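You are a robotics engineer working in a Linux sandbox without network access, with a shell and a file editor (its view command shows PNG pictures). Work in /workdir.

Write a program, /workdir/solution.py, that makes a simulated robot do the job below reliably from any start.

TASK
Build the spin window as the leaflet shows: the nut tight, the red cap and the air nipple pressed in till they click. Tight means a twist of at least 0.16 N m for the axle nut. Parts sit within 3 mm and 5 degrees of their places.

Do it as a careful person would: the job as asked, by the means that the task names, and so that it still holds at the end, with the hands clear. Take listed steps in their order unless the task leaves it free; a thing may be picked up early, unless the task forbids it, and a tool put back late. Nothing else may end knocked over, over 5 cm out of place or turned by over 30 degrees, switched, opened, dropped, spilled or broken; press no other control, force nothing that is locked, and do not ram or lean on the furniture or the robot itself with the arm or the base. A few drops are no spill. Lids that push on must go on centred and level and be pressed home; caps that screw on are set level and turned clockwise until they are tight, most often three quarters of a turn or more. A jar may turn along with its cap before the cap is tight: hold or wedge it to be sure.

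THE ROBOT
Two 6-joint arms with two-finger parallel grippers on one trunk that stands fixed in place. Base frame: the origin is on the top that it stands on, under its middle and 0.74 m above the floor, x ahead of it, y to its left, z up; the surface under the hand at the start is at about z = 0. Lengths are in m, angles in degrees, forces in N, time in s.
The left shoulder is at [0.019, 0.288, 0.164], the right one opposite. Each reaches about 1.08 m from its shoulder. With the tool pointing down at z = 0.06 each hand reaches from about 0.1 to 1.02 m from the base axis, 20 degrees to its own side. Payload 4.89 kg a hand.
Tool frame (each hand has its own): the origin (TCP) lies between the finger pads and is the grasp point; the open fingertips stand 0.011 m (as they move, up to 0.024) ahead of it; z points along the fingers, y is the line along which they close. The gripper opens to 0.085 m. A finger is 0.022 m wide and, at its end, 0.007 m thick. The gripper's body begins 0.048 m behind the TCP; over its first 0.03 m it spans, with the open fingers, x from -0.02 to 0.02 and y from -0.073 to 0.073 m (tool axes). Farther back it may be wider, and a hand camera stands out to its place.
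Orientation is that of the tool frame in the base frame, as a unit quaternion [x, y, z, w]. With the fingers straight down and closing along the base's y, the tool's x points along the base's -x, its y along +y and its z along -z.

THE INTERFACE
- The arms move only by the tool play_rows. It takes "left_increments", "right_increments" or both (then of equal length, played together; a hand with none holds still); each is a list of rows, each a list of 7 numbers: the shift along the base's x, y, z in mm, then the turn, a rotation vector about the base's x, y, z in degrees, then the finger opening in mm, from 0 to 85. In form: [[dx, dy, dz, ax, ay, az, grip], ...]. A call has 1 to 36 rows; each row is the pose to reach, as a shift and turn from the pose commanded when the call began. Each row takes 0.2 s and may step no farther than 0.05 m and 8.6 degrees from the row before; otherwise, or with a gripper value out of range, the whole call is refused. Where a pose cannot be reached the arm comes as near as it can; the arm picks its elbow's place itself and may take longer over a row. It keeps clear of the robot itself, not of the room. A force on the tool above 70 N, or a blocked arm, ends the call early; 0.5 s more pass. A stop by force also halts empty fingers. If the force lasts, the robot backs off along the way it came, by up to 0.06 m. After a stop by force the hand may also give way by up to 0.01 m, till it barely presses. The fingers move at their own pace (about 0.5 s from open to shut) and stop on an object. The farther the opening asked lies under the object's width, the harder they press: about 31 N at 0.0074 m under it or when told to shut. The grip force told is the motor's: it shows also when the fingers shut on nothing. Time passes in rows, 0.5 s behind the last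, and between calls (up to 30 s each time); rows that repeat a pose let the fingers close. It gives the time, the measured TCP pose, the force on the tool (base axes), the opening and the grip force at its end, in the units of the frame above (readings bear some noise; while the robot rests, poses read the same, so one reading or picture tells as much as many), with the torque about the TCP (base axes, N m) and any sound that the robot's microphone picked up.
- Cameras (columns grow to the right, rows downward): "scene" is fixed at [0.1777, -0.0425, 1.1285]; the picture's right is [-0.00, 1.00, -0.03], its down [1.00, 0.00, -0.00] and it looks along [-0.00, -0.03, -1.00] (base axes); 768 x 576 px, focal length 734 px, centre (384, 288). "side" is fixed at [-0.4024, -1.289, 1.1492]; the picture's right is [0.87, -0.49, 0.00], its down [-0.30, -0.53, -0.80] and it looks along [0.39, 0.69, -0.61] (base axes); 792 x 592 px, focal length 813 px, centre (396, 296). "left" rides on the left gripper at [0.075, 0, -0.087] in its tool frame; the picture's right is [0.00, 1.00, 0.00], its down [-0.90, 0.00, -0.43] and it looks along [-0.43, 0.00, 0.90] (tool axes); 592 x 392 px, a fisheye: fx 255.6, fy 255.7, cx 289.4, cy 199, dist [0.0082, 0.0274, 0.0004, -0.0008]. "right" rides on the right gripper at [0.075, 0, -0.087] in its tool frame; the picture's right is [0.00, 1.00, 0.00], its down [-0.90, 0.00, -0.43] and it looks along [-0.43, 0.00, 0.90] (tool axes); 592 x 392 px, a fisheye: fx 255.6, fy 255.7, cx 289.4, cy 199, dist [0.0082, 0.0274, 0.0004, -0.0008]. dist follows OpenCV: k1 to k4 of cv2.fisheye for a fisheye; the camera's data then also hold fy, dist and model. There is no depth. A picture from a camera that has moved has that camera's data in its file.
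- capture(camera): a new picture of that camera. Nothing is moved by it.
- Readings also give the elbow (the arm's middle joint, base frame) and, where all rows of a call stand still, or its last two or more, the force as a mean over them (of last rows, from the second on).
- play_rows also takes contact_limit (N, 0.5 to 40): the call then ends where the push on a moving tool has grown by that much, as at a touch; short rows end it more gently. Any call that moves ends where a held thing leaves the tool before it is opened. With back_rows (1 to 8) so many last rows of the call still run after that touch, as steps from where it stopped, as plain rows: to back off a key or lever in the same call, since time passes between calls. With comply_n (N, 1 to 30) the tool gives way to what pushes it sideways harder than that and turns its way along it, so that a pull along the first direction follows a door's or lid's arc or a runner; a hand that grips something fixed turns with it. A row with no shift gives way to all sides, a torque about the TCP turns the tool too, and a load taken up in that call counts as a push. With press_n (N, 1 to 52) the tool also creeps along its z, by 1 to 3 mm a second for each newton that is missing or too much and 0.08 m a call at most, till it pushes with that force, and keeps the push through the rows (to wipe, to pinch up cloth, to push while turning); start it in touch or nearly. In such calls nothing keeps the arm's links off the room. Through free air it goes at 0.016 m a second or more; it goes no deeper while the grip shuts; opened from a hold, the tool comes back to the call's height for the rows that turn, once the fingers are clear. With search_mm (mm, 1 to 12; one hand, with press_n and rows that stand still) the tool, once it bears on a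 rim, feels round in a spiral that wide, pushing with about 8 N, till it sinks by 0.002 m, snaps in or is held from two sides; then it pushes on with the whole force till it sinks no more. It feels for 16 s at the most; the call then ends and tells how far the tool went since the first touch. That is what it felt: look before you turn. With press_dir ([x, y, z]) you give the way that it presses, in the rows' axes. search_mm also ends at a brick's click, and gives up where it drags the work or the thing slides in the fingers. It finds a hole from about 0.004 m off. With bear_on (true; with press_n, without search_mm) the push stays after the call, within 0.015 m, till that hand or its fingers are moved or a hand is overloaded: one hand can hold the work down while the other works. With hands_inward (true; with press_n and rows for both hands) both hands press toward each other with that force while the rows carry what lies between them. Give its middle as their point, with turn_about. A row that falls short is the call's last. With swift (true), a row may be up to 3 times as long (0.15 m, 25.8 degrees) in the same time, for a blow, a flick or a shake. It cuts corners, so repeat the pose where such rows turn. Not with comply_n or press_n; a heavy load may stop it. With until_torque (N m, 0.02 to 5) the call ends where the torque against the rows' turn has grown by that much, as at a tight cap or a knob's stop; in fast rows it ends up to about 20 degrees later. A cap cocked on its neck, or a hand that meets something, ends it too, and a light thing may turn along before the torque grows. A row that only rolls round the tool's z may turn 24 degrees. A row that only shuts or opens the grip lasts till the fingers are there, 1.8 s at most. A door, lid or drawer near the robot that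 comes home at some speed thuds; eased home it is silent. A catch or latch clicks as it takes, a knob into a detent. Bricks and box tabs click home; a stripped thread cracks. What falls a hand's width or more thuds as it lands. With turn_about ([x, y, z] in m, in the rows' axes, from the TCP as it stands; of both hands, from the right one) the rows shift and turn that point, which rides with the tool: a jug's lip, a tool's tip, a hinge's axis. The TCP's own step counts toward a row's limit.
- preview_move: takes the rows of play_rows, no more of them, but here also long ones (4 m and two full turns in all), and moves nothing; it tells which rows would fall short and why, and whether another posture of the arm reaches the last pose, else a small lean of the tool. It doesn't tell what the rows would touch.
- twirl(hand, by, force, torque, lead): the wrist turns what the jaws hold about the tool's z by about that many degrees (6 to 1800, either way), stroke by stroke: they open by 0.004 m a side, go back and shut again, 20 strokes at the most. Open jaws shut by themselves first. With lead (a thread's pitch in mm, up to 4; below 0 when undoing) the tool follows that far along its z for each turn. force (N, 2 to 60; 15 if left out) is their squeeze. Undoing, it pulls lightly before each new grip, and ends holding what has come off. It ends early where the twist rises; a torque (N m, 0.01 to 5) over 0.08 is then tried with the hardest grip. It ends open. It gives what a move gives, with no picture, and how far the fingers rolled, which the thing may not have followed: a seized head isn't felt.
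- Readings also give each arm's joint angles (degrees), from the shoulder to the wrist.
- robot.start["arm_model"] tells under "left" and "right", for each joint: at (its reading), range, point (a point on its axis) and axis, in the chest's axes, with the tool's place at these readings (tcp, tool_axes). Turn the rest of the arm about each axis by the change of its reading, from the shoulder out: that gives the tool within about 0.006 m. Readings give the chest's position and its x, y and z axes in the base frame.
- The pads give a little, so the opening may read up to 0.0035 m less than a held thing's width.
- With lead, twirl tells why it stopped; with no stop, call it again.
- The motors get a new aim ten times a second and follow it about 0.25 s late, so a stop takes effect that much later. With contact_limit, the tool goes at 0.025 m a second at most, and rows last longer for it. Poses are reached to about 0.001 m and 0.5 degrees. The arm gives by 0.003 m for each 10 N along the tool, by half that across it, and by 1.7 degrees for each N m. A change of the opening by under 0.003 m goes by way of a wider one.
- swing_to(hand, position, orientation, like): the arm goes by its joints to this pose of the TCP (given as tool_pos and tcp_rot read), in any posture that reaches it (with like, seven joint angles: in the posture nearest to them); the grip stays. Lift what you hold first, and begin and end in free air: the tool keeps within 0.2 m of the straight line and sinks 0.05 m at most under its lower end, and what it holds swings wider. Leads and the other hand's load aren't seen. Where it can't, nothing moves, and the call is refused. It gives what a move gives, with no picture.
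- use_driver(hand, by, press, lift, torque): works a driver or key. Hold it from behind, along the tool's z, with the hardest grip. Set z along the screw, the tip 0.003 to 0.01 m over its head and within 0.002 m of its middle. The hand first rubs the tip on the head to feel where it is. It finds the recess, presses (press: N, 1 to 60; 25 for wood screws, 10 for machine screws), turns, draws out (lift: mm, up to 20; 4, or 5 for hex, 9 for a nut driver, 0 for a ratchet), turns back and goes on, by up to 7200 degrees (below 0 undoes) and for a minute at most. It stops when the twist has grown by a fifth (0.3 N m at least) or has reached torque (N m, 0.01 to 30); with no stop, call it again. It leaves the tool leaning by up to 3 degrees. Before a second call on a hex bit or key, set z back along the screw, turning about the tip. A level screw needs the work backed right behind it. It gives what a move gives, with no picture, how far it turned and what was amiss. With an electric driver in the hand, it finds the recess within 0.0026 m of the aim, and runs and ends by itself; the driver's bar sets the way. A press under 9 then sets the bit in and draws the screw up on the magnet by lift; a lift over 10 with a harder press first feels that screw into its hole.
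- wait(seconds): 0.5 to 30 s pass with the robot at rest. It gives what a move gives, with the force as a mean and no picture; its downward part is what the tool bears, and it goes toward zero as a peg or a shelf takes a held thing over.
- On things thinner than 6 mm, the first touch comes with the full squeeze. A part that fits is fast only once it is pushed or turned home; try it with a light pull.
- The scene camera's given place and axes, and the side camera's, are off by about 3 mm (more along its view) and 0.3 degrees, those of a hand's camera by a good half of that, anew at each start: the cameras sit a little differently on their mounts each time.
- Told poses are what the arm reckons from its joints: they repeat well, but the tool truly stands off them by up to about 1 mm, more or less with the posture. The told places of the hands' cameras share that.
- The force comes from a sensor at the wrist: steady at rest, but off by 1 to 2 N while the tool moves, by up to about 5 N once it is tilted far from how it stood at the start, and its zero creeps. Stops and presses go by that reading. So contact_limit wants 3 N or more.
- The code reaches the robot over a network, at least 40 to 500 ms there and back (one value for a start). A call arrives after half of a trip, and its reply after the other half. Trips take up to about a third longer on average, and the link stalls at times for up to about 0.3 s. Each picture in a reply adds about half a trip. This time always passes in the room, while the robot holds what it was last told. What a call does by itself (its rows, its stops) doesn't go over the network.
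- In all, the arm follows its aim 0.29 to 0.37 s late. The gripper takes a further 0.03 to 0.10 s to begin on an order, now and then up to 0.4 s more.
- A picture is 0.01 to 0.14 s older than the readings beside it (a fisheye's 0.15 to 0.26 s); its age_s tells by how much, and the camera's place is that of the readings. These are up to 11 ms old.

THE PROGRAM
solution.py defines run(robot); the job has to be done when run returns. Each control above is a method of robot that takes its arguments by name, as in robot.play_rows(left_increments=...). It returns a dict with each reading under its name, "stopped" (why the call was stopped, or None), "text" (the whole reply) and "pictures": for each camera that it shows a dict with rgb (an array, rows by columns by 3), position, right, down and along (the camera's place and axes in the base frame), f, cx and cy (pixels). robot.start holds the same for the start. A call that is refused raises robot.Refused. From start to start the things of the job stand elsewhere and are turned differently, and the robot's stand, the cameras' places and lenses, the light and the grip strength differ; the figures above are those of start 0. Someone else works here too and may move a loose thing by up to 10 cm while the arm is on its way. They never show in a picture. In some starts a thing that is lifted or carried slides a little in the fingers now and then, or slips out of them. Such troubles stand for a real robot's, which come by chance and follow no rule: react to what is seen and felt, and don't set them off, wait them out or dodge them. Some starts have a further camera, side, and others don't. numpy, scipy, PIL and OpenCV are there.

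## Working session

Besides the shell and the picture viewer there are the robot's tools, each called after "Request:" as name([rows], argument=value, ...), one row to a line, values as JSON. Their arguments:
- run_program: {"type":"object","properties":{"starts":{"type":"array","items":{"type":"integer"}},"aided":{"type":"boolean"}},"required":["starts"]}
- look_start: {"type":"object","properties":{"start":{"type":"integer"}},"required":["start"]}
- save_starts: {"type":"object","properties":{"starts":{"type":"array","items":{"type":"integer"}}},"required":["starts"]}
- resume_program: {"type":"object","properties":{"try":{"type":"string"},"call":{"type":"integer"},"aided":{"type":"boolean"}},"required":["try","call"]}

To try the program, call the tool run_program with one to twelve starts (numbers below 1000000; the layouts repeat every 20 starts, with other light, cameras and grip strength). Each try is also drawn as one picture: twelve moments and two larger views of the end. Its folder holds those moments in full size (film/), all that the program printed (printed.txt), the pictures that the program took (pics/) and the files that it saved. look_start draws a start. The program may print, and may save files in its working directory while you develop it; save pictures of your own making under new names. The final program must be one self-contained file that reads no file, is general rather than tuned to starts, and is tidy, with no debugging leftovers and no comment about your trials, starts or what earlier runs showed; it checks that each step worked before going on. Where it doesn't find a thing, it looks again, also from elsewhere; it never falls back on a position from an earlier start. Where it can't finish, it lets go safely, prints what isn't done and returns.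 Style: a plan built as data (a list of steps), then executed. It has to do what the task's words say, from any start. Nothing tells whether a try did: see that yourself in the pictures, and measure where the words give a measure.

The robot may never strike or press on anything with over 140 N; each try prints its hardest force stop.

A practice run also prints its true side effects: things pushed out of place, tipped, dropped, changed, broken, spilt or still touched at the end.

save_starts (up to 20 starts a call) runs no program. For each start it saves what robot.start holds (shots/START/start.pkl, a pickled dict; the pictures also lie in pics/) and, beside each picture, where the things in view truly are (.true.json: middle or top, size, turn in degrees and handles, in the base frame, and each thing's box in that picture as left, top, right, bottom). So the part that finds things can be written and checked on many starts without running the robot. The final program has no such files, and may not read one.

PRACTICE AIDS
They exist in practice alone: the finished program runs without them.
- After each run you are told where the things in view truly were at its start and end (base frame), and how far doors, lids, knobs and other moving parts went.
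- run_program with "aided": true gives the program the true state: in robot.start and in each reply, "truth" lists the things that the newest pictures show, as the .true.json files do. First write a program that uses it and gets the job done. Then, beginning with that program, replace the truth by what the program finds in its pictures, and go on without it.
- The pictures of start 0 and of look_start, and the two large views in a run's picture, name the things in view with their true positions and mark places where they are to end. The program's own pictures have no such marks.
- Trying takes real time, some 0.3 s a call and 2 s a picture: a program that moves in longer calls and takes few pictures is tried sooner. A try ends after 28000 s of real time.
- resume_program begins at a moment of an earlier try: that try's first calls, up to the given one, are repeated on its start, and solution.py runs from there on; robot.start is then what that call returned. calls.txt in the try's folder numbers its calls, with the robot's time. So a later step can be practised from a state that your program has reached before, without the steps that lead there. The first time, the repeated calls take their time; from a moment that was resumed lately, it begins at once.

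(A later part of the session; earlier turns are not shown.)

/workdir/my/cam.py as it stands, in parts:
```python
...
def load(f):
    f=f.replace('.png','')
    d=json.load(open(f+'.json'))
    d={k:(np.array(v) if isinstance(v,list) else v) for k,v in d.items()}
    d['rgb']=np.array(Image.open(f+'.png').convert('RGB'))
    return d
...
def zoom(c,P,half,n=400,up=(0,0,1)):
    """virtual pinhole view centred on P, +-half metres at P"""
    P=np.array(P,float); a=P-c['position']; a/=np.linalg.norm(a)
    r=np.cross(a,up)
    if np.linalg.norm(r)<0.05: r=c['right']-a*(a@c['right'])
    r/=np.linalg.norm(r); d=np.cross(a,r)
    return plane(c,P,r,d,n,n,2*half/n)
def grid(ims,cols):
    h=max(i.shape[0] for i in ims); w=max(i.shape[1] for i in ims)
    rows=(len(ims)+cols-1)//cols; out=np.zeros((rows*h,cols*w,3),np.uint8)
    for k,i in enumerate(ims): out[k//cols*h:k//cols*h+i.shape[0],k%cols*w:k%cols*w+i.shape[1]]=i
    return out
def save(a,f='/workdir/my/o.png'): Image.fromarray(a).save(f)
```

Request:
run_program(starts=[20,21,22,24,25,27,28,30,32,33], aided=true)

```text
start 20: the program ran to its end; ended at 147 s after 114 calls; force stops 0; side effects: none; picture: runs/010_start20/film.png
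truly, at the start (base frame, m): window housing middle [0.272, -0.034, 0.036], turned -167.0 degrees; motor stator middle [0.089, 0.082, 0.007], turned -155.0 degrees; ball bearing middle [0.185, 0.125, 0.018], turned -90.0 degrees; bearing spacer middle [0.255, 0.125, 0.02], turned -90.0 degrees; ball bearing middle [0.185, 0.188, 0.018], turned -90.0 degrees; rotor middle [0.295, 0.363, 0.027], turned 38.0 degrees; glass disc middle [0.319, -0.247, 0.022], turned -93.0 degrees; guard ring middle [0.242, -0.45, 0.02], turned -124.0 degrees; axle nut middle [0.183, -0.2, 0.024], turned 44.0 degrees; hub cap middle [0.056, -0.16, 0.009], turned -66.0 degrees; air nipple middle [0.062, -0.061, 0.021], turned -80.0 degrees; blue t-shirt middle [0.519, -0.443, 0.044], its own corners (two of the hem, then the upper outer ends) [[0.518, -0.32, 0.002], [0.526, -0.462, 0.001], [0.423, -0.342, 0.001], [0.576, -0.372, 0.001]], the middle of its top edge [0.485, -0.58, 0.005], 13% lying open; leaflet middle [0.557, -0.079, 0.133], turned -86.0 degrees; grey t-shirt middle [0.514, 0.352, 0.054], its own corners (two of the hem, then the upper outer ends) [[0.485, 0.264, 0.002], [0.503, 0.312, 0.001], [0.576, 0.249, 0.017], [0.557, 0.279, 0.005]], the middle of its top edge [0.519, 0.381, 0.098], 10% lying open; end mill board middle [0.445, -0.395, 0.717], turned -90.0 degrees; motor board middle [0.255, 0.185, 0.011], turned -90.0 degrees
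truly, at the end (base frame, m): window housing middle [0.272, -0.034, 0.036], turned -167.0 degrees; motor stator middle [0.089, 0.082, 0.007], turned -155.0 degrees; ball bearing middle [0.185, 0.125, 0.018], turned -90.0 degrees; bearing spacer middle [0.255, 0.125, 0.02], turned -90.0 degrees; ball bearing middle [0.185, 0.188, 0.018], turned -90.0 degrees; rotor middle [0.295, 0.363, 0.027], turned 38.0 degrees; glass disc middle [0.319, -0.247, 0.022], turned -93.0 degrees; guard ring middle [0.242, -0.45, 0.02], turned -124.0 degrees; axle nut middle [0.183, -0.2, 0.024], turned 44.0 degrees; hub cap middle [0.056, -0.16, 0.009], turned -66.0 degrees; air nipple middle [0.062, -0.061, 0.021], turned -80.0 degrees; motor board middle [0.255, 0.185, 0.011], turned -90.0 degrees; grey t-shirt middle [0.514, 0.352, 0.054], its own corners (two of the hem, then the upper outer ends) [[0.485, 0.264, 0.002], [0.503, 0.312, 0.001], [0.576, 0.249, 0.017], [0.557, 0.279, 0.005]], the middle of its top edge [0.519, 0.381, 0.098], 10% lying open; leaflet middle [0.557, -0.079, 0.133], turned -86.0 degrees

start 21: the program ran to its end; ended at 147 s after 120 calls; force stops 0; side effects: none; picture: runs/010_start21/film.png
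truly, at the start (base frame, m): window housing middle [0.168, -0.132, 0.036], turned -174.0 degrees; motor stator middle [0.407, 0.099, 0.015], turned 178.0 degrees; ball bearing middle [0.235, 0.025, 0.018], turned -90.0 degrees; bearing spacer middle [0.305, 0.025, 0.02], turned -90.0 degrees; ball bearing middle [0.235, 0.088, 0.018], turned -90.0 degrees; rotor middle [0.281, 0.203, 0.032], turned 30.0 degrees; glass disc middle [0.371, -0.236, 0.011], turned -149.0 degrees; guard ring middle [0.363, -0.563, 0.019], turned -9.0 degrees; axle nut middle [0.404, -0.438, 0.024], turned 124.0 degrees; hub cap middle [0.151, -0.269, 0.009], turned 16.0 degrees; air nipple middle [0.178, 0.128, 0.021], turned 95.0 degrees; leaflet middle [0.574, -0.109, 0.133], turned -93.0 degrees; motor board middle [0.305, 0.085, 0.011], turned -90.0 degrees; blue t-shirt middle [0.569, -0.543, 0.044], its own corners (two of the hem, then the upper outer ends) [[0.568, -0.42, 0.002], [0.576, -0.562, 0.001], [0.473, -0.441, 0.001], [0.626, -0.471, 0.001]], the middle of its top edge [0.535, -0.679, 0.005], 13% lying open; setting block middle [0.492, -0.035, 0.767], turned -90.0 degrees; glass board middle [0.305, -0.42, 0.01], turned -90.0 degrees
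truly, at the end (base frame, m): window housing middle [0.168, -0.132, 0.036], turned -174.0 degrees; motor stator middle [0.407, 0.099, 0.015], turned 178.0 degrees; ball bearing middle [0.235, 0.025, 0.018], turned -90.0 degrees; bearing spacer middle [0.305, 0.025, 0.02], turned -90.0 degrees; ball bearing middle [0.235, 0.088, 0.018], turned -90.0 degrees; rotor middle [0.281, 0.203, 0.032], turned 30.0 degrees; glass disc middle [0.371, -0.236, 0.011], turned -149.0 degrees; guard ring middle [0.363, -0.563, 0.019], turned -9.0 degrees; axle nut middle [0.404, -0.438, 0.024], turned 124.0 degrees; hub cap middle [0.151, -0.269, 0.009], turned 16.0 degrees; air nipple middle [0.178, 0.128, 0.021], turned 95.0 degrees; glass board middle [0.305, -0.42, 0.01], turned -90.0 degrees; motor board middle [0.305, 0.085, 0.011], turned -90.0 degrees; leaflet middle [0.574, -0.109, 0.133], turned -93.0 degrees

start 22: the program ran to its end; ended at 153 s after 119 calls; force stops 0; side effects: none; picture: runs/010_start22/film.png
truly, at the start (base frame, m): window housing middle [0.23, -0.018, 0.036], turned 1.0 degrees; motor stator middle [0.188, 0.133, 0.007], turned -4.0 degrees; ball bearing middle [0.28, 0.132, 0.018], turned -92.0 degrees; bearing spacer middle [0.35, 0.13, 0.02], turned -92.0 degrees; ball bearing middle [0.282, 0.195, 0.018], turned -92.0 degrees; rotor middle [0.322, 0.265, 0.035], turned -68.0 degrees; glass disc middle [0.405, -0.242, 0.022], turned -90.0 degrees; guard ring middle [0.396, -0.462, 0.02], turned 54.0 degrees; axle nut middle [0.31, -0.199, 0.024], turned -56.0 degrees; hub cap middle [0.212, -0.33, 0.009], turned -102.0 degrees; air nipple middle [0.418, 0.091, 0.029], turned -108.0 degrees; leaflet middle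 [0.636, -0.03, 0.133], turned -97.0 degrees; glass board middle [0.355, -0.32, 0.01], turned -90.0 degrees; grey t-shirt middle [0.614, 0.352, 0.054], its own corners (two of the hem, then the upper outer ends) [[0.585, 0.264, 0.002], [0.603, 0.312, 0.001], [0.676, 0.249, 0.017], [0.657, 0.279, 0.005]], the middle of its top edge [0.619, 0.381, 0.098], 10% lying open; blue t-shirt middle [0.619, -0.443, 0.044], its own corners (two of the hem, then the upper outer ends) [[0.618, -0.32, 0.002], [0.626, -0.462, 0.001], [0.523, -0.342, 0.001], [0.676, -0.372, 0.001]], the middle of its top edge [0.585, -0.58, 0.005], 13% lying open; motor board middle [0.352, 0.19, 0.011], turned -92.0 degrees
truly, at the end (base frame, m): window housing middle [0.23, -0.018, 0.036], turned 1.0 degrees; motor stator middle [0.188, 0.133, 0.007], turned -4.0 degrees; ball bearing middle [0.28, 0.132, 0.018], turned -92.0 degrees; bearing spacer middle [0.35, 0.13, 0.02], turned -92.0 degrees; ball bearing middle [0.282, 0.195, 0.018], turned -92.0 degrees; rotor middle [0.322, 0.265, 0.035], turned -68.0 degrees; glass disc middle [0.405, -0.242, 0.022], turned -90.0 degrees; guard ring middle [0.396, -0.462, 0.02], turned 54.0 degrees; axle nut middle [0.31, -0.199, 0.024], turned -56.0 degrees; hub cap middle [0.212, -0.33, 0.009], turned -102.0 degrees; air nipple middle [0.418, 0.091, 0.029], turned -108.0 degrees; glass board middle [0.355, -0.32, 0.01], turned -90.0 degrees; blue t-shirt middle [0.619, -0.443, 0.044], its own corners (two of the hem, then the upper outer ends) [[0.618, -0.32, 0.002], [0.626, -0.462, 0.001], [0.523, -0.342, 0.001], [0.676, -0.372, 0.001]], the middle of its top edge [0.585, -0.58, 0.005], 13% lying open

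start 24: the program ran to its end; ended at 208 s after 119 calls; force stops 0; side effects: none; picture: runs/010_start24/film.png
truly, at the start (base frame, m): window housing middle [0.332, -0.049, 0.036], turned 96.0 degrees; motor stator middle [0.192, 0.172, 0.007], turned -5.0 degrees; ball bearing middle [0.285, 0.125, 0.018], turned -90.0 degrees; bearing spacer middle [0.355, 0.125, 0.02], turned -90.0 degrees; ball bearing middle [0.285, 0.188, 0.018], turned -90.0 degrees; rotor middle [0.484, 0.094, 0.032], turned 173.0 degrees; glass disc middle [0.339, -0.269, 0.018], turned 109.0 degrees; guard ring middle [0.402, -0.427, 0.02], turned -80.0 degrees; axle nut middle [0.18, -0.258, 0.016], turned 22.0 degrees; hub cap middle [0.46, -0.055, 0.009], turned -108.0 degrees; air nipple middle [0.226, 0.116, 0.021], turned -41.0 degrees; blue t-shirt middle [0.619, -0.443, 0.044], its own corners (two of the hem, then the upper outer ends) [[0.618, -0.32, 0.002], [0.626, -0.462, 0.001], [0.523, -0.342, 0.001], [0.676, -0.372, 0.001]], the middle of its top edge [0.585, -0.58, 0.005], 13% lying open; grey t-shirt middle [0.614, 0.352, 0.054], its own corners (two of the hem, then the upper outer ends) [[0.585, 0.264, 0.002], [0.603, 0.312, 0.001], [0.676, 0.249, 0.017], [0.657, 0.279, 0.005]], the middle of its top edge [0.619, 0.381, 0.098], 10% lying open; leaflet middle [0.634, -0.029, 0.133], turned -90.0 degrees; motor board middle [0.355, 0.185, 0.011], turned -90.0 degrees; glass board middle [0.355, -0.32, 0.01], turned -90.0 degrees
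truly, at the end (base frame, m): window housing middle [0.332, -0.049, 0.036], turned 96.0 degrees; motor stator middle [0.192, 0.172, 0.007], turned -5.0 degrees; ball bearing middle [0.285, 0.125, 0.018], turned -90.0 degrees; bearing spacer middle [0.355, 0.125, 0.02], turned -90.0 degrees; ball bearing middle [0.285, 0.188, 0.018], turned -90.0 degrees; rotor middle [0.484, 0.094, 0.032], turned 173.0 degrees; glass disc middle [0.339, -0.269, 0.018], turned 109.0 degrees; guard ring middle [0.402, -0.427, 0.02], turned -80.0 degrees; axle nut middle [0.18, -0.258, 0.016], turned 22.0 degrees; hub cap middle [0.46, -0.055, 0.009], turned -108.0 degrees; air nipple middle [0.226, 0.116, 0.021], turned -41.0 degrees; glass board middle [0.355, -0.32, 0.01], turned -90.0 degrees

start 25: the program ran to its end; ended at 148 s after 112 calls; force stops 0; side effects: none; picture: runs/010_start25/film.png
truly, at the start (base frame, m): window housing middle [0.283, -0.086, 0.036], turned -20.0 degrees; motor stator middle [0.082, 0.132, 0.007], turned -22.0 degrees; ball bearing middle [0.181, 0.078, 0.018], turned -92.0 degrees; bearing spacer middle [0.251, 0.075, 0.02], turned -92.0 degrees; ball bearing middle [0.184, 0.14, 0.018], turned -92.0 degrees; rotor middle [0.385, 0.096, 0.033], turned -107.0 degrees; glass disc middle [0.304, -0.303, 0.022], turned -94.0 degrees; guard ring middle [0.231, -0.465, 0.02], turned -92.0 degrees; axle nut middle [0.109, -0.107, 0.016], turned 1.0 degrees; hub cap middle [0.212, -0.256, 0.017], turned -58.0 degrees; air nipple middle [0.314, 0.097, 0.029], turned 20.0 degrees; blue t-shirt middle [0.519, -0.493, 0.044], its own corners (two of the hem, then the upper outer ends) [[0.518, -0.37, 0.002], [0.526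, -0.512, 0.001], [0.423, -0.392, 0.001], [0.576, -0.422, 0.001]], the middle of its top edge [0.485, -0.63, 0.005], 13% lying open; leaflet middle [0.549, -0.083, 0.133], turned -95.0 degrees; grey t-shirt middle [0.514, 0.302, 0.054], its own corners (two of the hem, then the upper outer ends) [[0.485, 0.214, 0.002], [0.503, 0.262, 0.001], [0.576, 0.199, 0.017], [0.557, 0.229, 0.005]], the middle of its top edge [0.519, 0.331, 0.098], 10% lying open; setting block middle [0.441, 0.015, 0.767], turned -90.0 degrees
truly, at the end (base frame, m): window housing middle [0.283, -0.086, 0.036], turned -20.0 degrees; ball bearing middle [0.181, 0.078, 0.018], turned -92.0 degrees; bearing spacer middle [0.251, 0.075, 0.02], turned -92.0 degrees; ball bearing middle [0.184, 0.14, 0.018], turned -92.0 degrees; rotor middle [0.385, 0.096, 0.033], turned -107.0 degrees; glass disc middle [0.304, -0.303, 0.022], turned -94.0 degrees; guard ring middle [0.231, -0.465, 0.02], turned -92.0 degrees; axle nut middle [0.109, -0.107, 0.016], turned 1.0 degrees; hub cap middle [0.212, -0.256, 0.017], turned -58.0 degrees; air nipple middle [0.314, 0.097, 0.029], turned 20.0 degrees; glass board middle [0.248, -0.377, 0.01], turned -94.0 degrees; leaflet middle [0.549, -0.083, 0.133], turned -95.0 degrees; blue t-shirt middle [0.519, -0.493, 0.044], its own corners (two of the hem, then the upper outer ends) [[0.518, -0.37, 0.002], [0.526, -0.512, 0.001], [0.423, -0.392, 0.001], [0.576, -0.422, 0.001]], the middle of its top edge [0.485, -0.63, 0.005], 13% lying open; motor board middle [0.253, 0.135, 0.011], turned -92.0 degrees

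start 27: the program ran to its end; ended at 206 s after 126 calls; force stops 0; side effects: none; picture: runs/010_start27/film.png
truly, at the start (base frame, m): window housing middle [0.327, 0.014, 0.036], turned -26.0 degrees; motor stator middle [0.174, 0.316, 0.012], turned 50.0 degrees; ball bearing middle [0.235, 0.175, 0.018], turned -90.0 degrees; bearing spacer middle [0.305, 0.175, 0.02], turned -90.0 degrees; ball bearing middle [0.235, 0.238, 0.018], turned -90.0 degrees; rotor middle [0.299, 0.403, 0.027], turned 58.0 degrees; glass disc middle [0.36, -0.186, 0.022], turned -96.0 degrees; guard ring middle [0.256, -0.35, 0.02], turned 119.0 degrees; axle nut middle [0.175, -0.18, 0.016], turned -123.0 degrees; hub cap middle [0.173, -0.116, 0.009], turned -154.0 degrees; air nipple middle [0.424, 0.166, 0.029], turned 120.0 degrees; leaflet middle [0.582, -0.001, 0.133], turned -89.0 degrees; grey t-shirt middle [0.564, 0.402, 0.054], its own corners (two of the hem, then the upper outer ends) [[0.535, 0.314, 0.002], [0.553, 0.362, 0.001], [0.626, 0.299, 0.017], [0.607, 0.329, 0.005]], the middle of its top edge [0.569, 0.431, 0.098], 10% lying open; blue t-shirt middle [0.569, -0.393, 0.044], its own corners (two of the hem, then the upper outer ends) [[0.568, -0.27, 0.002], [0.576, -0.412, 0.001], [0.473, -0.292, 0.001], [0.626, -0.322, 0.001]], the middle of its top edge [0.535, -0.53, 0.005], 13% lying open; motor board middle [0.305, 0.235, 0.011], turned -90.0 degrees; glass board middle [0.302, -0.258, 0.01], turned -96.0 degrees
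truly, at the end (base frame, m): window housing middle [0.327, 0.014, 0.036], turned -26.0 degrees; motor stator middle [0.174, 0.316, 0.012], turned 50.0 degrees; ball bearing middle [0.235, 0.175, 0.018], turned -90.0 degrees; bearing spacer middle [0.305, 0.175, 0.02], turned -90.0 degrees; ball bearing middle [0.235, 0.238, 0.018], turned -90.0 degrees; rotor middle [0.299, 0.403, 0.027], turned 58.0 degrees; glass disc middle [0.36, -0.186, 0.022], turned -96.0 degrees; guard ring middle [0.256, -0.35, 0.02], turned 119.0 degrees; axle nut middle [0.092, -0.22, 0.016], turned -122.0 degrees; hub cap middle [0.173, -0.116, 0.009], turned -154.0 degrees; air nipple middle [0.424, 0.166, 0.029], turned 120.0 degrees; glass board middle [0.302, -0.258, 0.01], turned -96.0 degrees; blue t-shirt middle [0.569, -0.393, 0.044], its own corners (two of the hem, then the upper outer ends) [[0.568, -0.27, 0.002], [0.576, -0.412, 0.001], [0.473, -0.292, 0.001], [0.626, -0.322, 0.001]], the middle of its top edge [0.535, -0.53, 0.005], 13% lying open

start 28: the program ran to its end; ended at 167 s after 121 calls; force stops 0; side effects: none; picture: runs/010_start28/film.png
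truly, at the start (base frame, m): window housing middle [0.235, -0.05, 0.036], turned -90.0 degrees; motor stator middle [0.106, 0.051, 0.007], turned 127.0 degrees; ball bearing middle [0.185, 0.125, 0.018], turned -90.0 degrees; bearing spacer middle [0.255, 0.125, 0.02], turned -90.0 degrees; ball bearing middle [0.185, 0.188, 0.018], turned -90.0 degrees; rotor middle [0.139, 0.3, 0.032], turned -18.0 degrees; glass disc middle [0.172, -0.312, 0.016], turned 85.0 degrees; guard ring middle [0.306, -0.408, 0.02], turned -94.0 degrees; axle nut middle [0.395, 0.001, 0.016], turned -54.0 degrees; hub cap middle [0.122, -0.106, 0.009], turned -144.0 degrees; air nipple middle [0.41, 0.216, 0.021], turned -122.0 degrees; grey t-shirt middle [0.514, 0.352, 0.054], its own corners (two of the hem, then the upper outer ends) [[0.485, 0.264, 0.002], [0.503, 0.312, 0.001], [0.576, 0.249, 0.017], [0.557, 0.279, 0.005]], the middle of its top edge [0.519, 0.381, 0.098], 10% lying open; leaflet middle [0.556, -0.046, 0.133], turned -85.0 degrees; motor board middle [0.255, 0.185, 0.011], turned -90.0 degrees; blue t-shirt middle [0.519, -0.443, 0.044], its own corners (two of the hem, then the upper outer ends) [[0.518, -0.32, 0.002], [0.526, -0.462, 0.001], [0.423, -0.342, 0.001], [0.576, -0.372, 0.001]], the middle of its top edge [0.485, -0.58, 0.005], 13% lying open
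truly, at the end (base frame, m): window housing middle [0.235, -0.05, 0.036], turned -90.0 degrees; motor stator middle [0.065, 0.087, 0.007], turned 129.0 degrees; ball bearing middle [0.185, 0.125, 0.018], turned -90.0 degrees; bearing spacer middle [0.255, 0.125, 0.02], turned -90.0 degrees; ball bearing middle [0.185, 0.188, 0.018], turned -90.0 degrees; rotor middle [0.139, 0.3, 0.032], turned -18.0 degrees; glass disc middle [0.172, -0.312, 0.016], turned 85.0 degrees; guard ring middle [0.306, -0.408, 0.02], turned -94.0 degrees; axle nut middle [0.395, 0.001, 0.016], turned -54.0 degrees; hub cap middle [0.122, -0.106, 0.009], turned -144.0 degrees; air nipple middle [0.41, 0.216, 0.021], turned -122.0 degrees; glass board middle [0.271, -0.341, 0.01], turned -94.0 degrees; blue t-shirt middle [0.519, -0.443, 0.044], its own corners (two of the hem, then the upper outer ends) [[0.518, -0.32, 0.002], [0.526, -0.462, 0.001], [0.423, -0.342, 0.001], [0.576, -0.372, 0.001]], the middle of its top edge [0.485, -0.58, 0.005], 13% lying open; leaflet middle [0.556, -0.046, 0.133], turned -85.0 degrees

start 30: the program ran to its end; ended at 167 s after 117 calls; force stops 0; side effects: none; picture: runs/010_start30/film.png
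truly, at the start (base frame, m): window housing middle [0.321, -0.101, 0.036], turned 88.0 degrees; motor stator middle [0.347, 0.221, 0.015], turned 26.0 degrees; ball bearing middle [0.299, 0.064, 0.018], turned -87.0 degrees; bearing spacer middle [0.369, 0.068, 0.02], turned -87.0 degrees; ball bearing middle [0.296, 0.127, 0.018], turned -87.0 degrees; rotor middle [0.214, 0.198, 0.027], turned -171.0 degrees; glass disc middle [0.246, -0.446, 0.016], turned 96.0 degrees; guard ring middle [0.395, -0.437, 0.02], turned -90.0 degrees; axle nut middle [0.437, -0.312, 0.024], turned 171.0 degrees; hub cap middle [0.148, -0.247, 0.009], turned -18.0 degrees; air nipple middle [0.445, -0.019, 0.021], turned -154.0 degrees; blue t-shirt middle [0.619, -0.493, 0.044], its own corners (two of the hem, then the upper outer ends) [[0.618, -0.37, 0.002], [0.626, -0.512, 0.001], [0.523, -0.392, 0.001], [0.676, -0.422, 0.001]], the middle of its top edge [0.585, -0.63, 0.005], 13% lying open; leaflet middle [0.652, -0.127, 0.133], turned -87.0 degrees; motor board middle [0.366, 0.128, 0.011], turned -87.0 degrees; grey t-shirt middle [0.614, 0.302, 0.054], its own corners (two of the hem, then the upper outer ends) [[0.585, 0.214, 0.002], [0.603, 0.262, 0.001], [0.676, 0.199, 0.017], [0.657, 0.229, 0.005]], the middle of its top edge [0.619, 0.331, 0.098], 10% lying open; glass board middle [0.355, -0.374, 0.01], turned -90.0 degrees
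truly, at the end (base frame, m): window housing middle [0.249, -0.097, 0.036], turned 86.0 degrees; motor stator middle [0.347, 0.221, 0.015], turned 26.0 degrees; ball bearing middle [0.299, 0.064, 0.018], turned -87.0 degrees; bearing spacer middle [0.369, 0.068, 0.02], turned -87.0 degrees; ball bearing middle [0.296, 0.127, 0.018], turned -87.0 degrees; rotor middle [0.214, 0.198, 0.027], turned -171.0 degrees; glass disc middle [0.246, -0.446, 0.016], turned 96.0 degrees; guard ring middle [0.395, -0.437, 0.02], turned -90.0 degrees; axle nut middle [0.437, -0.312, 0.024], turned 171.0 degrees; hub cap middle [0.148, -0.247, 0.009], turned -18.0 degrees; air nipple middle [0.445, -0.019, 0.021], turned -154.0 degrees; glass board middle [0.355, -0.374, 0.01], turned -90.0 degrees; blue t-shirt middle [0.619, -0.493, 0.044], its own corners (two of the hem, then the upper outer ends) [[0.618, -0.37, 0.002], [0.626, -0.512, 0.001], [0.523, -0.392, 0.001], [0.676, -0.422, 0.001]], the middle of its top edge [0.585, -0.63, 0.005], 13% lying open

start 32: the program ran to its end; ended at 169 s after 119 calls; force stops 0; side effects: none; picture: runs/010_start32/film.png
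truly, at the start (base frame, m): window housing middle [0.312, 0.058, 0.036], turned 154.0 degrees; motor stator middle [0.296, 0.432, 0.007], turned 23.0 degrees; ball bearing middle [0.235, 0.225, 0.018], turned -90.0 degrees; bearing spacer middle [0.305, 0.225, 0.02], turned -90.0 degrees; ball bearing middle [0.235, 0.288, 0.018], turned -90.0 degrees; rotor middle [0.415, 0.379, 0.033], turned -139.0 degrees; glass disc middle [0.179, -0.284, 0.016], turned -13.0 degrees; guard ring middle [0.345, -0.253, 0.02], turned -94.0 degrees; axle nut middle [0.116, 0.131, 0.016], turned -124.0 degrees; hub cap middle [0.172, -0.111, 0.014], turned 56.0 degrees; air nipple middle [0.151, 0.226, 0.021], turned 137.0 degrees; leaflet middle [0.589, 0.031, 0.133], turned -90.0 degrees; grey t-shirt middle [0.564, 0.452, 0.054], its own corners (two of the hem, then the upper outer ends) [[0.535, 0.364, 0.002], [0.553, 0.412, 0.001], [0.626, 0.349, 0.017], [0.607, 0.379, 0.005]], the middle of its top edge [0.569, 0.481, 0.098], 10% lying open; motor board middle [0.305, 0.285, 0.011], turned -90.0 degrees; glass board middle [0.3, -0.227, 0.01], turned -92.0 degrees
truly, at the end (base frame, m): window housing middle [0.312, 0.058, 0.036], turned 154.0 degrees; motor stator middle [0.296, 0.432, 0.007], turned 23.0 degrees; ball bearing middle [0.235, 0.225, 0.018], turned -90.0 degrees; bearing spacer middle [0.305, 0.225, 0.02], turned -90.0 degrees; ball bearing middle [0.235, 0.288, 0.018], turned -90.0 degrees; rotor middle [0.415, 0.379, 0.033], turned -139.0 degrees; glass disc middle [0.179, -0.284, 0.016], turned -13.0 degrees; guard ring middle [0.345, -0.253, 0.02], turned -94.0 degrees; axle nut middle [0.116, 0.131, 0.016], turned -124.0 degrees; hub cap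 middle [0.172, -0.111, 0.014], turned 56.0 degrees; air nipple middle [0.151, 0.226, 0.021], turned 137.0 degrees; glass board middle [0.3, -0.227, 0.01], turned -92.0 degrees; blue t-shirt middle [0.569, -0.343, 0.044], its own corners (two of the hem, then the upper outer ends) [[0.568, -0.22, 0.002], [0.576, -0.362, 0.001], [0.473, -0.242, 0.001], [0.626, -0.272, 0.001]], the middle of its top edge [0.535, -0.48, 0.005], 13% lying open

start 33: the program ran to its end; ended at 173 s after 119 calls; force stops 0; side effects: none; picture: runs/010_start33/film.png
truly, at the start (base frame, m): window housing middle [0.368, -0.05, 0.036], turned 121.0 degrees; motor stator middle [0.392, 0.304, 0.011], turned 118.0 degrees; ball bearing middle [0.285, 0.125, 0.018], turned -90.0 degrees; bearing spacer middle [0.355, 0.125, 0.02], turned -90.0 degrees; ball bearing middle [0.285, 0.188, 0.018], turned -90.0 degrees; rotor middle [0.214, 0.139, 0.032], turned 153.0 degrees; glass disc middle [0.426, -0.261, 0.022], turned -93.0 degrees; guard ring middle [0.349, -0.463, 0.02], turned 163.0 degrees; axle nut middle [0.222, -0.147, 0.016], turned -68.0 degrees; hub cap middle [0.258, -0.293, 0.017], turned 77.0 degrees; air nipple middle [0.367, 0.093, 0.029], turned 56.0 degrees; leaflet middle [0.643, -0.026, 0.133], turned -89.0 degrees; blue t-shirt middle [0.619, -0.443, 0.044], its own corners (two of the hem, then the upper outer ends) [[0.618, -0.32, 0.002], [0.626, -0.462, 0.001], [0.523, -0.341, 0.001], [0.676, -0.371, 0.001]], the middle of its top edge [0.585, -0.579, 0.005], 13% lying open; grey t-shirt middle [0.614, 0.352, 0.054], its own corners (two of the hem, then the upper outer ends) [[0.585, 0.264, 0.002], [0.603, 0.312, 0.001], [0.675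, 0.249, 0.017], [0.657, 0.28, 0.005]], the middle of its top edge [0.619, 0.382, 0.098], 10% lying open; motor board middle [0.355, 0.185, 0.011], turned -90.0 degrees; glass board middle [0.372, -0.336, 0.01], turned -93.0 degrees
truly, at the end (base frame, m): window housing middle [0.368, -0.05, 0.036], turned 121.0 degrees; motor stator middle [0.392, 0.304, 0.011], turned 118.0 degrees; ball bearing middle [0.285, 0.125, 0.018], turned -90.0 degrees; bearing spacer middle [0.355, 0.125, 0.02], turned -90.0 degrees; ball bearing middle [0.285, 0.188, 0.018], turned -90.0 degrees; rotor middle [0.214, 0.139, 0.032], turned 153.0 degrees; glass disc middle [0.426, -0.261, 0.022], turned -93.0 degrees; guard ring middle [0.349, -0.463, 0.02], turned 163.0 degrees; axle nut middle [0.222, -0.147, 0.016], turned -68.0 degrees; hub cap middle [0.258, -0.293, 0.017], turned 77.0 degrees; air nipple middle [0.367, 0.093, 0.029], turned 56.0 degrees; glass board middle [0.372, -0.336, 0.01], turned -93.0 degrees; blue t-shirt middle [0.619, -0.443, 0.044], its own corners (two of the hem, then the upper outer ends) [[0.618, -0.32, 0.002], [0.626, -0.462, 0.001], [0.523, -0.341, 0.001], [0.676, -0.371, 0.001]], the middle of its top edge [0.585, -0.579, 0.005], 13% lying open
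```

```bash
cd /workdir; for d in $(ls -d runs/010*); do echo $d; grep -E 'NOWAY|SETB|REFU|short|stopp|real' $d/log.txt | cut -c1-180; done
```

```text
runs/010_start20
  #113 preview left hand would fall short: row 24 (row 24: the arm would me row 24: the arm would meet the other arm; short by 0.007 m and 0.0 deg
  #114 preview left hand would fall short: row 21, 22, 23 (row 21: the arm  row 21: the arm would meet the other arm; short by 0.03 m and 7.0 degr
NOWAY guard ring
real 227.01441740989685
runs/010_start21
real 242.59591937065125
runs/010_start22
real 225.33520221710205
runs/010_start24
real 273.0060794353485
runs/010_start25
NOWAY guard ring
real 225.57895684242249
runs/010_start27
real 274.90085458755493
runs/010_start28
  #54 preview right hand would fall short: row 16, 17, 18 (row 16: the arm row 16: the arm would meet the other arm; short by 0.004 m and 1.0 deg
  #55 preview right hand would fall short: row 20, 21, 22 (row 20: the arm row 20: the arm would meet the other arm; short by 0.005 m and 2.0 deg
real 256.3509612083435
runs/010_start30
  #117 t=166.6 play l 4x[-38.5, -38.8, -46.8, -0.4, -0.2, -0.0, 55.0]  -> [247.0, -445.5, 84.2] F [0.5, 0.3, 0.5] Tz 0.0 g 55.3 0.0 left hand out of reach, approached as far as the
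SETBACK the left arm did not arrive (out of reach)
real 252.7909393310547
runs/010_start32
real 257.18296360969543
runs/010_start33
real 238.7525396347046
```

```bash
cd /workdir
cat > my/data.py <<'E'
import pickle,glob,cv2,numpy as np,re
def records(d):
    out=[]
    with open(d+'/views.pkl','rb') as f:
        while 1:
            try: v=pickle.load(f)
            except (EOFError,pickle.UnpicklingError): break
            v['pic']['rgb']=cv2.imdecode(v['pic'].pop('png'),1); out.append(v)
    return out
SETS=sorted(glob.glob('/workdir/runs/009_*')+glob.glob('/workdir/runs/010_*'))
def start_of(d): return int(re.search(r'start(\d+)',d).group(1))
E
python3 -c "
import sys; sys.path.insert(0,'my')
from cam import *; from data import *
names=['motor stator', 'ball bearing', 'bearing spacer', 'rotor', 'air nipple', 'hub cap', 'axle nut', 'glass disc', 'guard ring']
hs=[.035,.025,.02,.045,.028,.03,.03,.065,.08]
R=[records(d) for d in SETS]
ims=[]
for n,h in zip(names,hs):
    for k,r in enumerate(R):
        v=[x for x in r if x['tag']=='ab'[k%2]+' '+n]
        t=v and [t for t in v[0]['truth'] if t['name']==n]
        ims.append(zoom(v[0]['pic'],t[0]['centre'],h,130) if t else np.zeros((130,130,3),np.uint8))
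save(grid(ims,12))
r=R[2]
save(grid([v['pic']['rgb'] for v in r if v['tag']=='survey'][1:],3),'my/o2.png')
"
```

```text
(no output)
```

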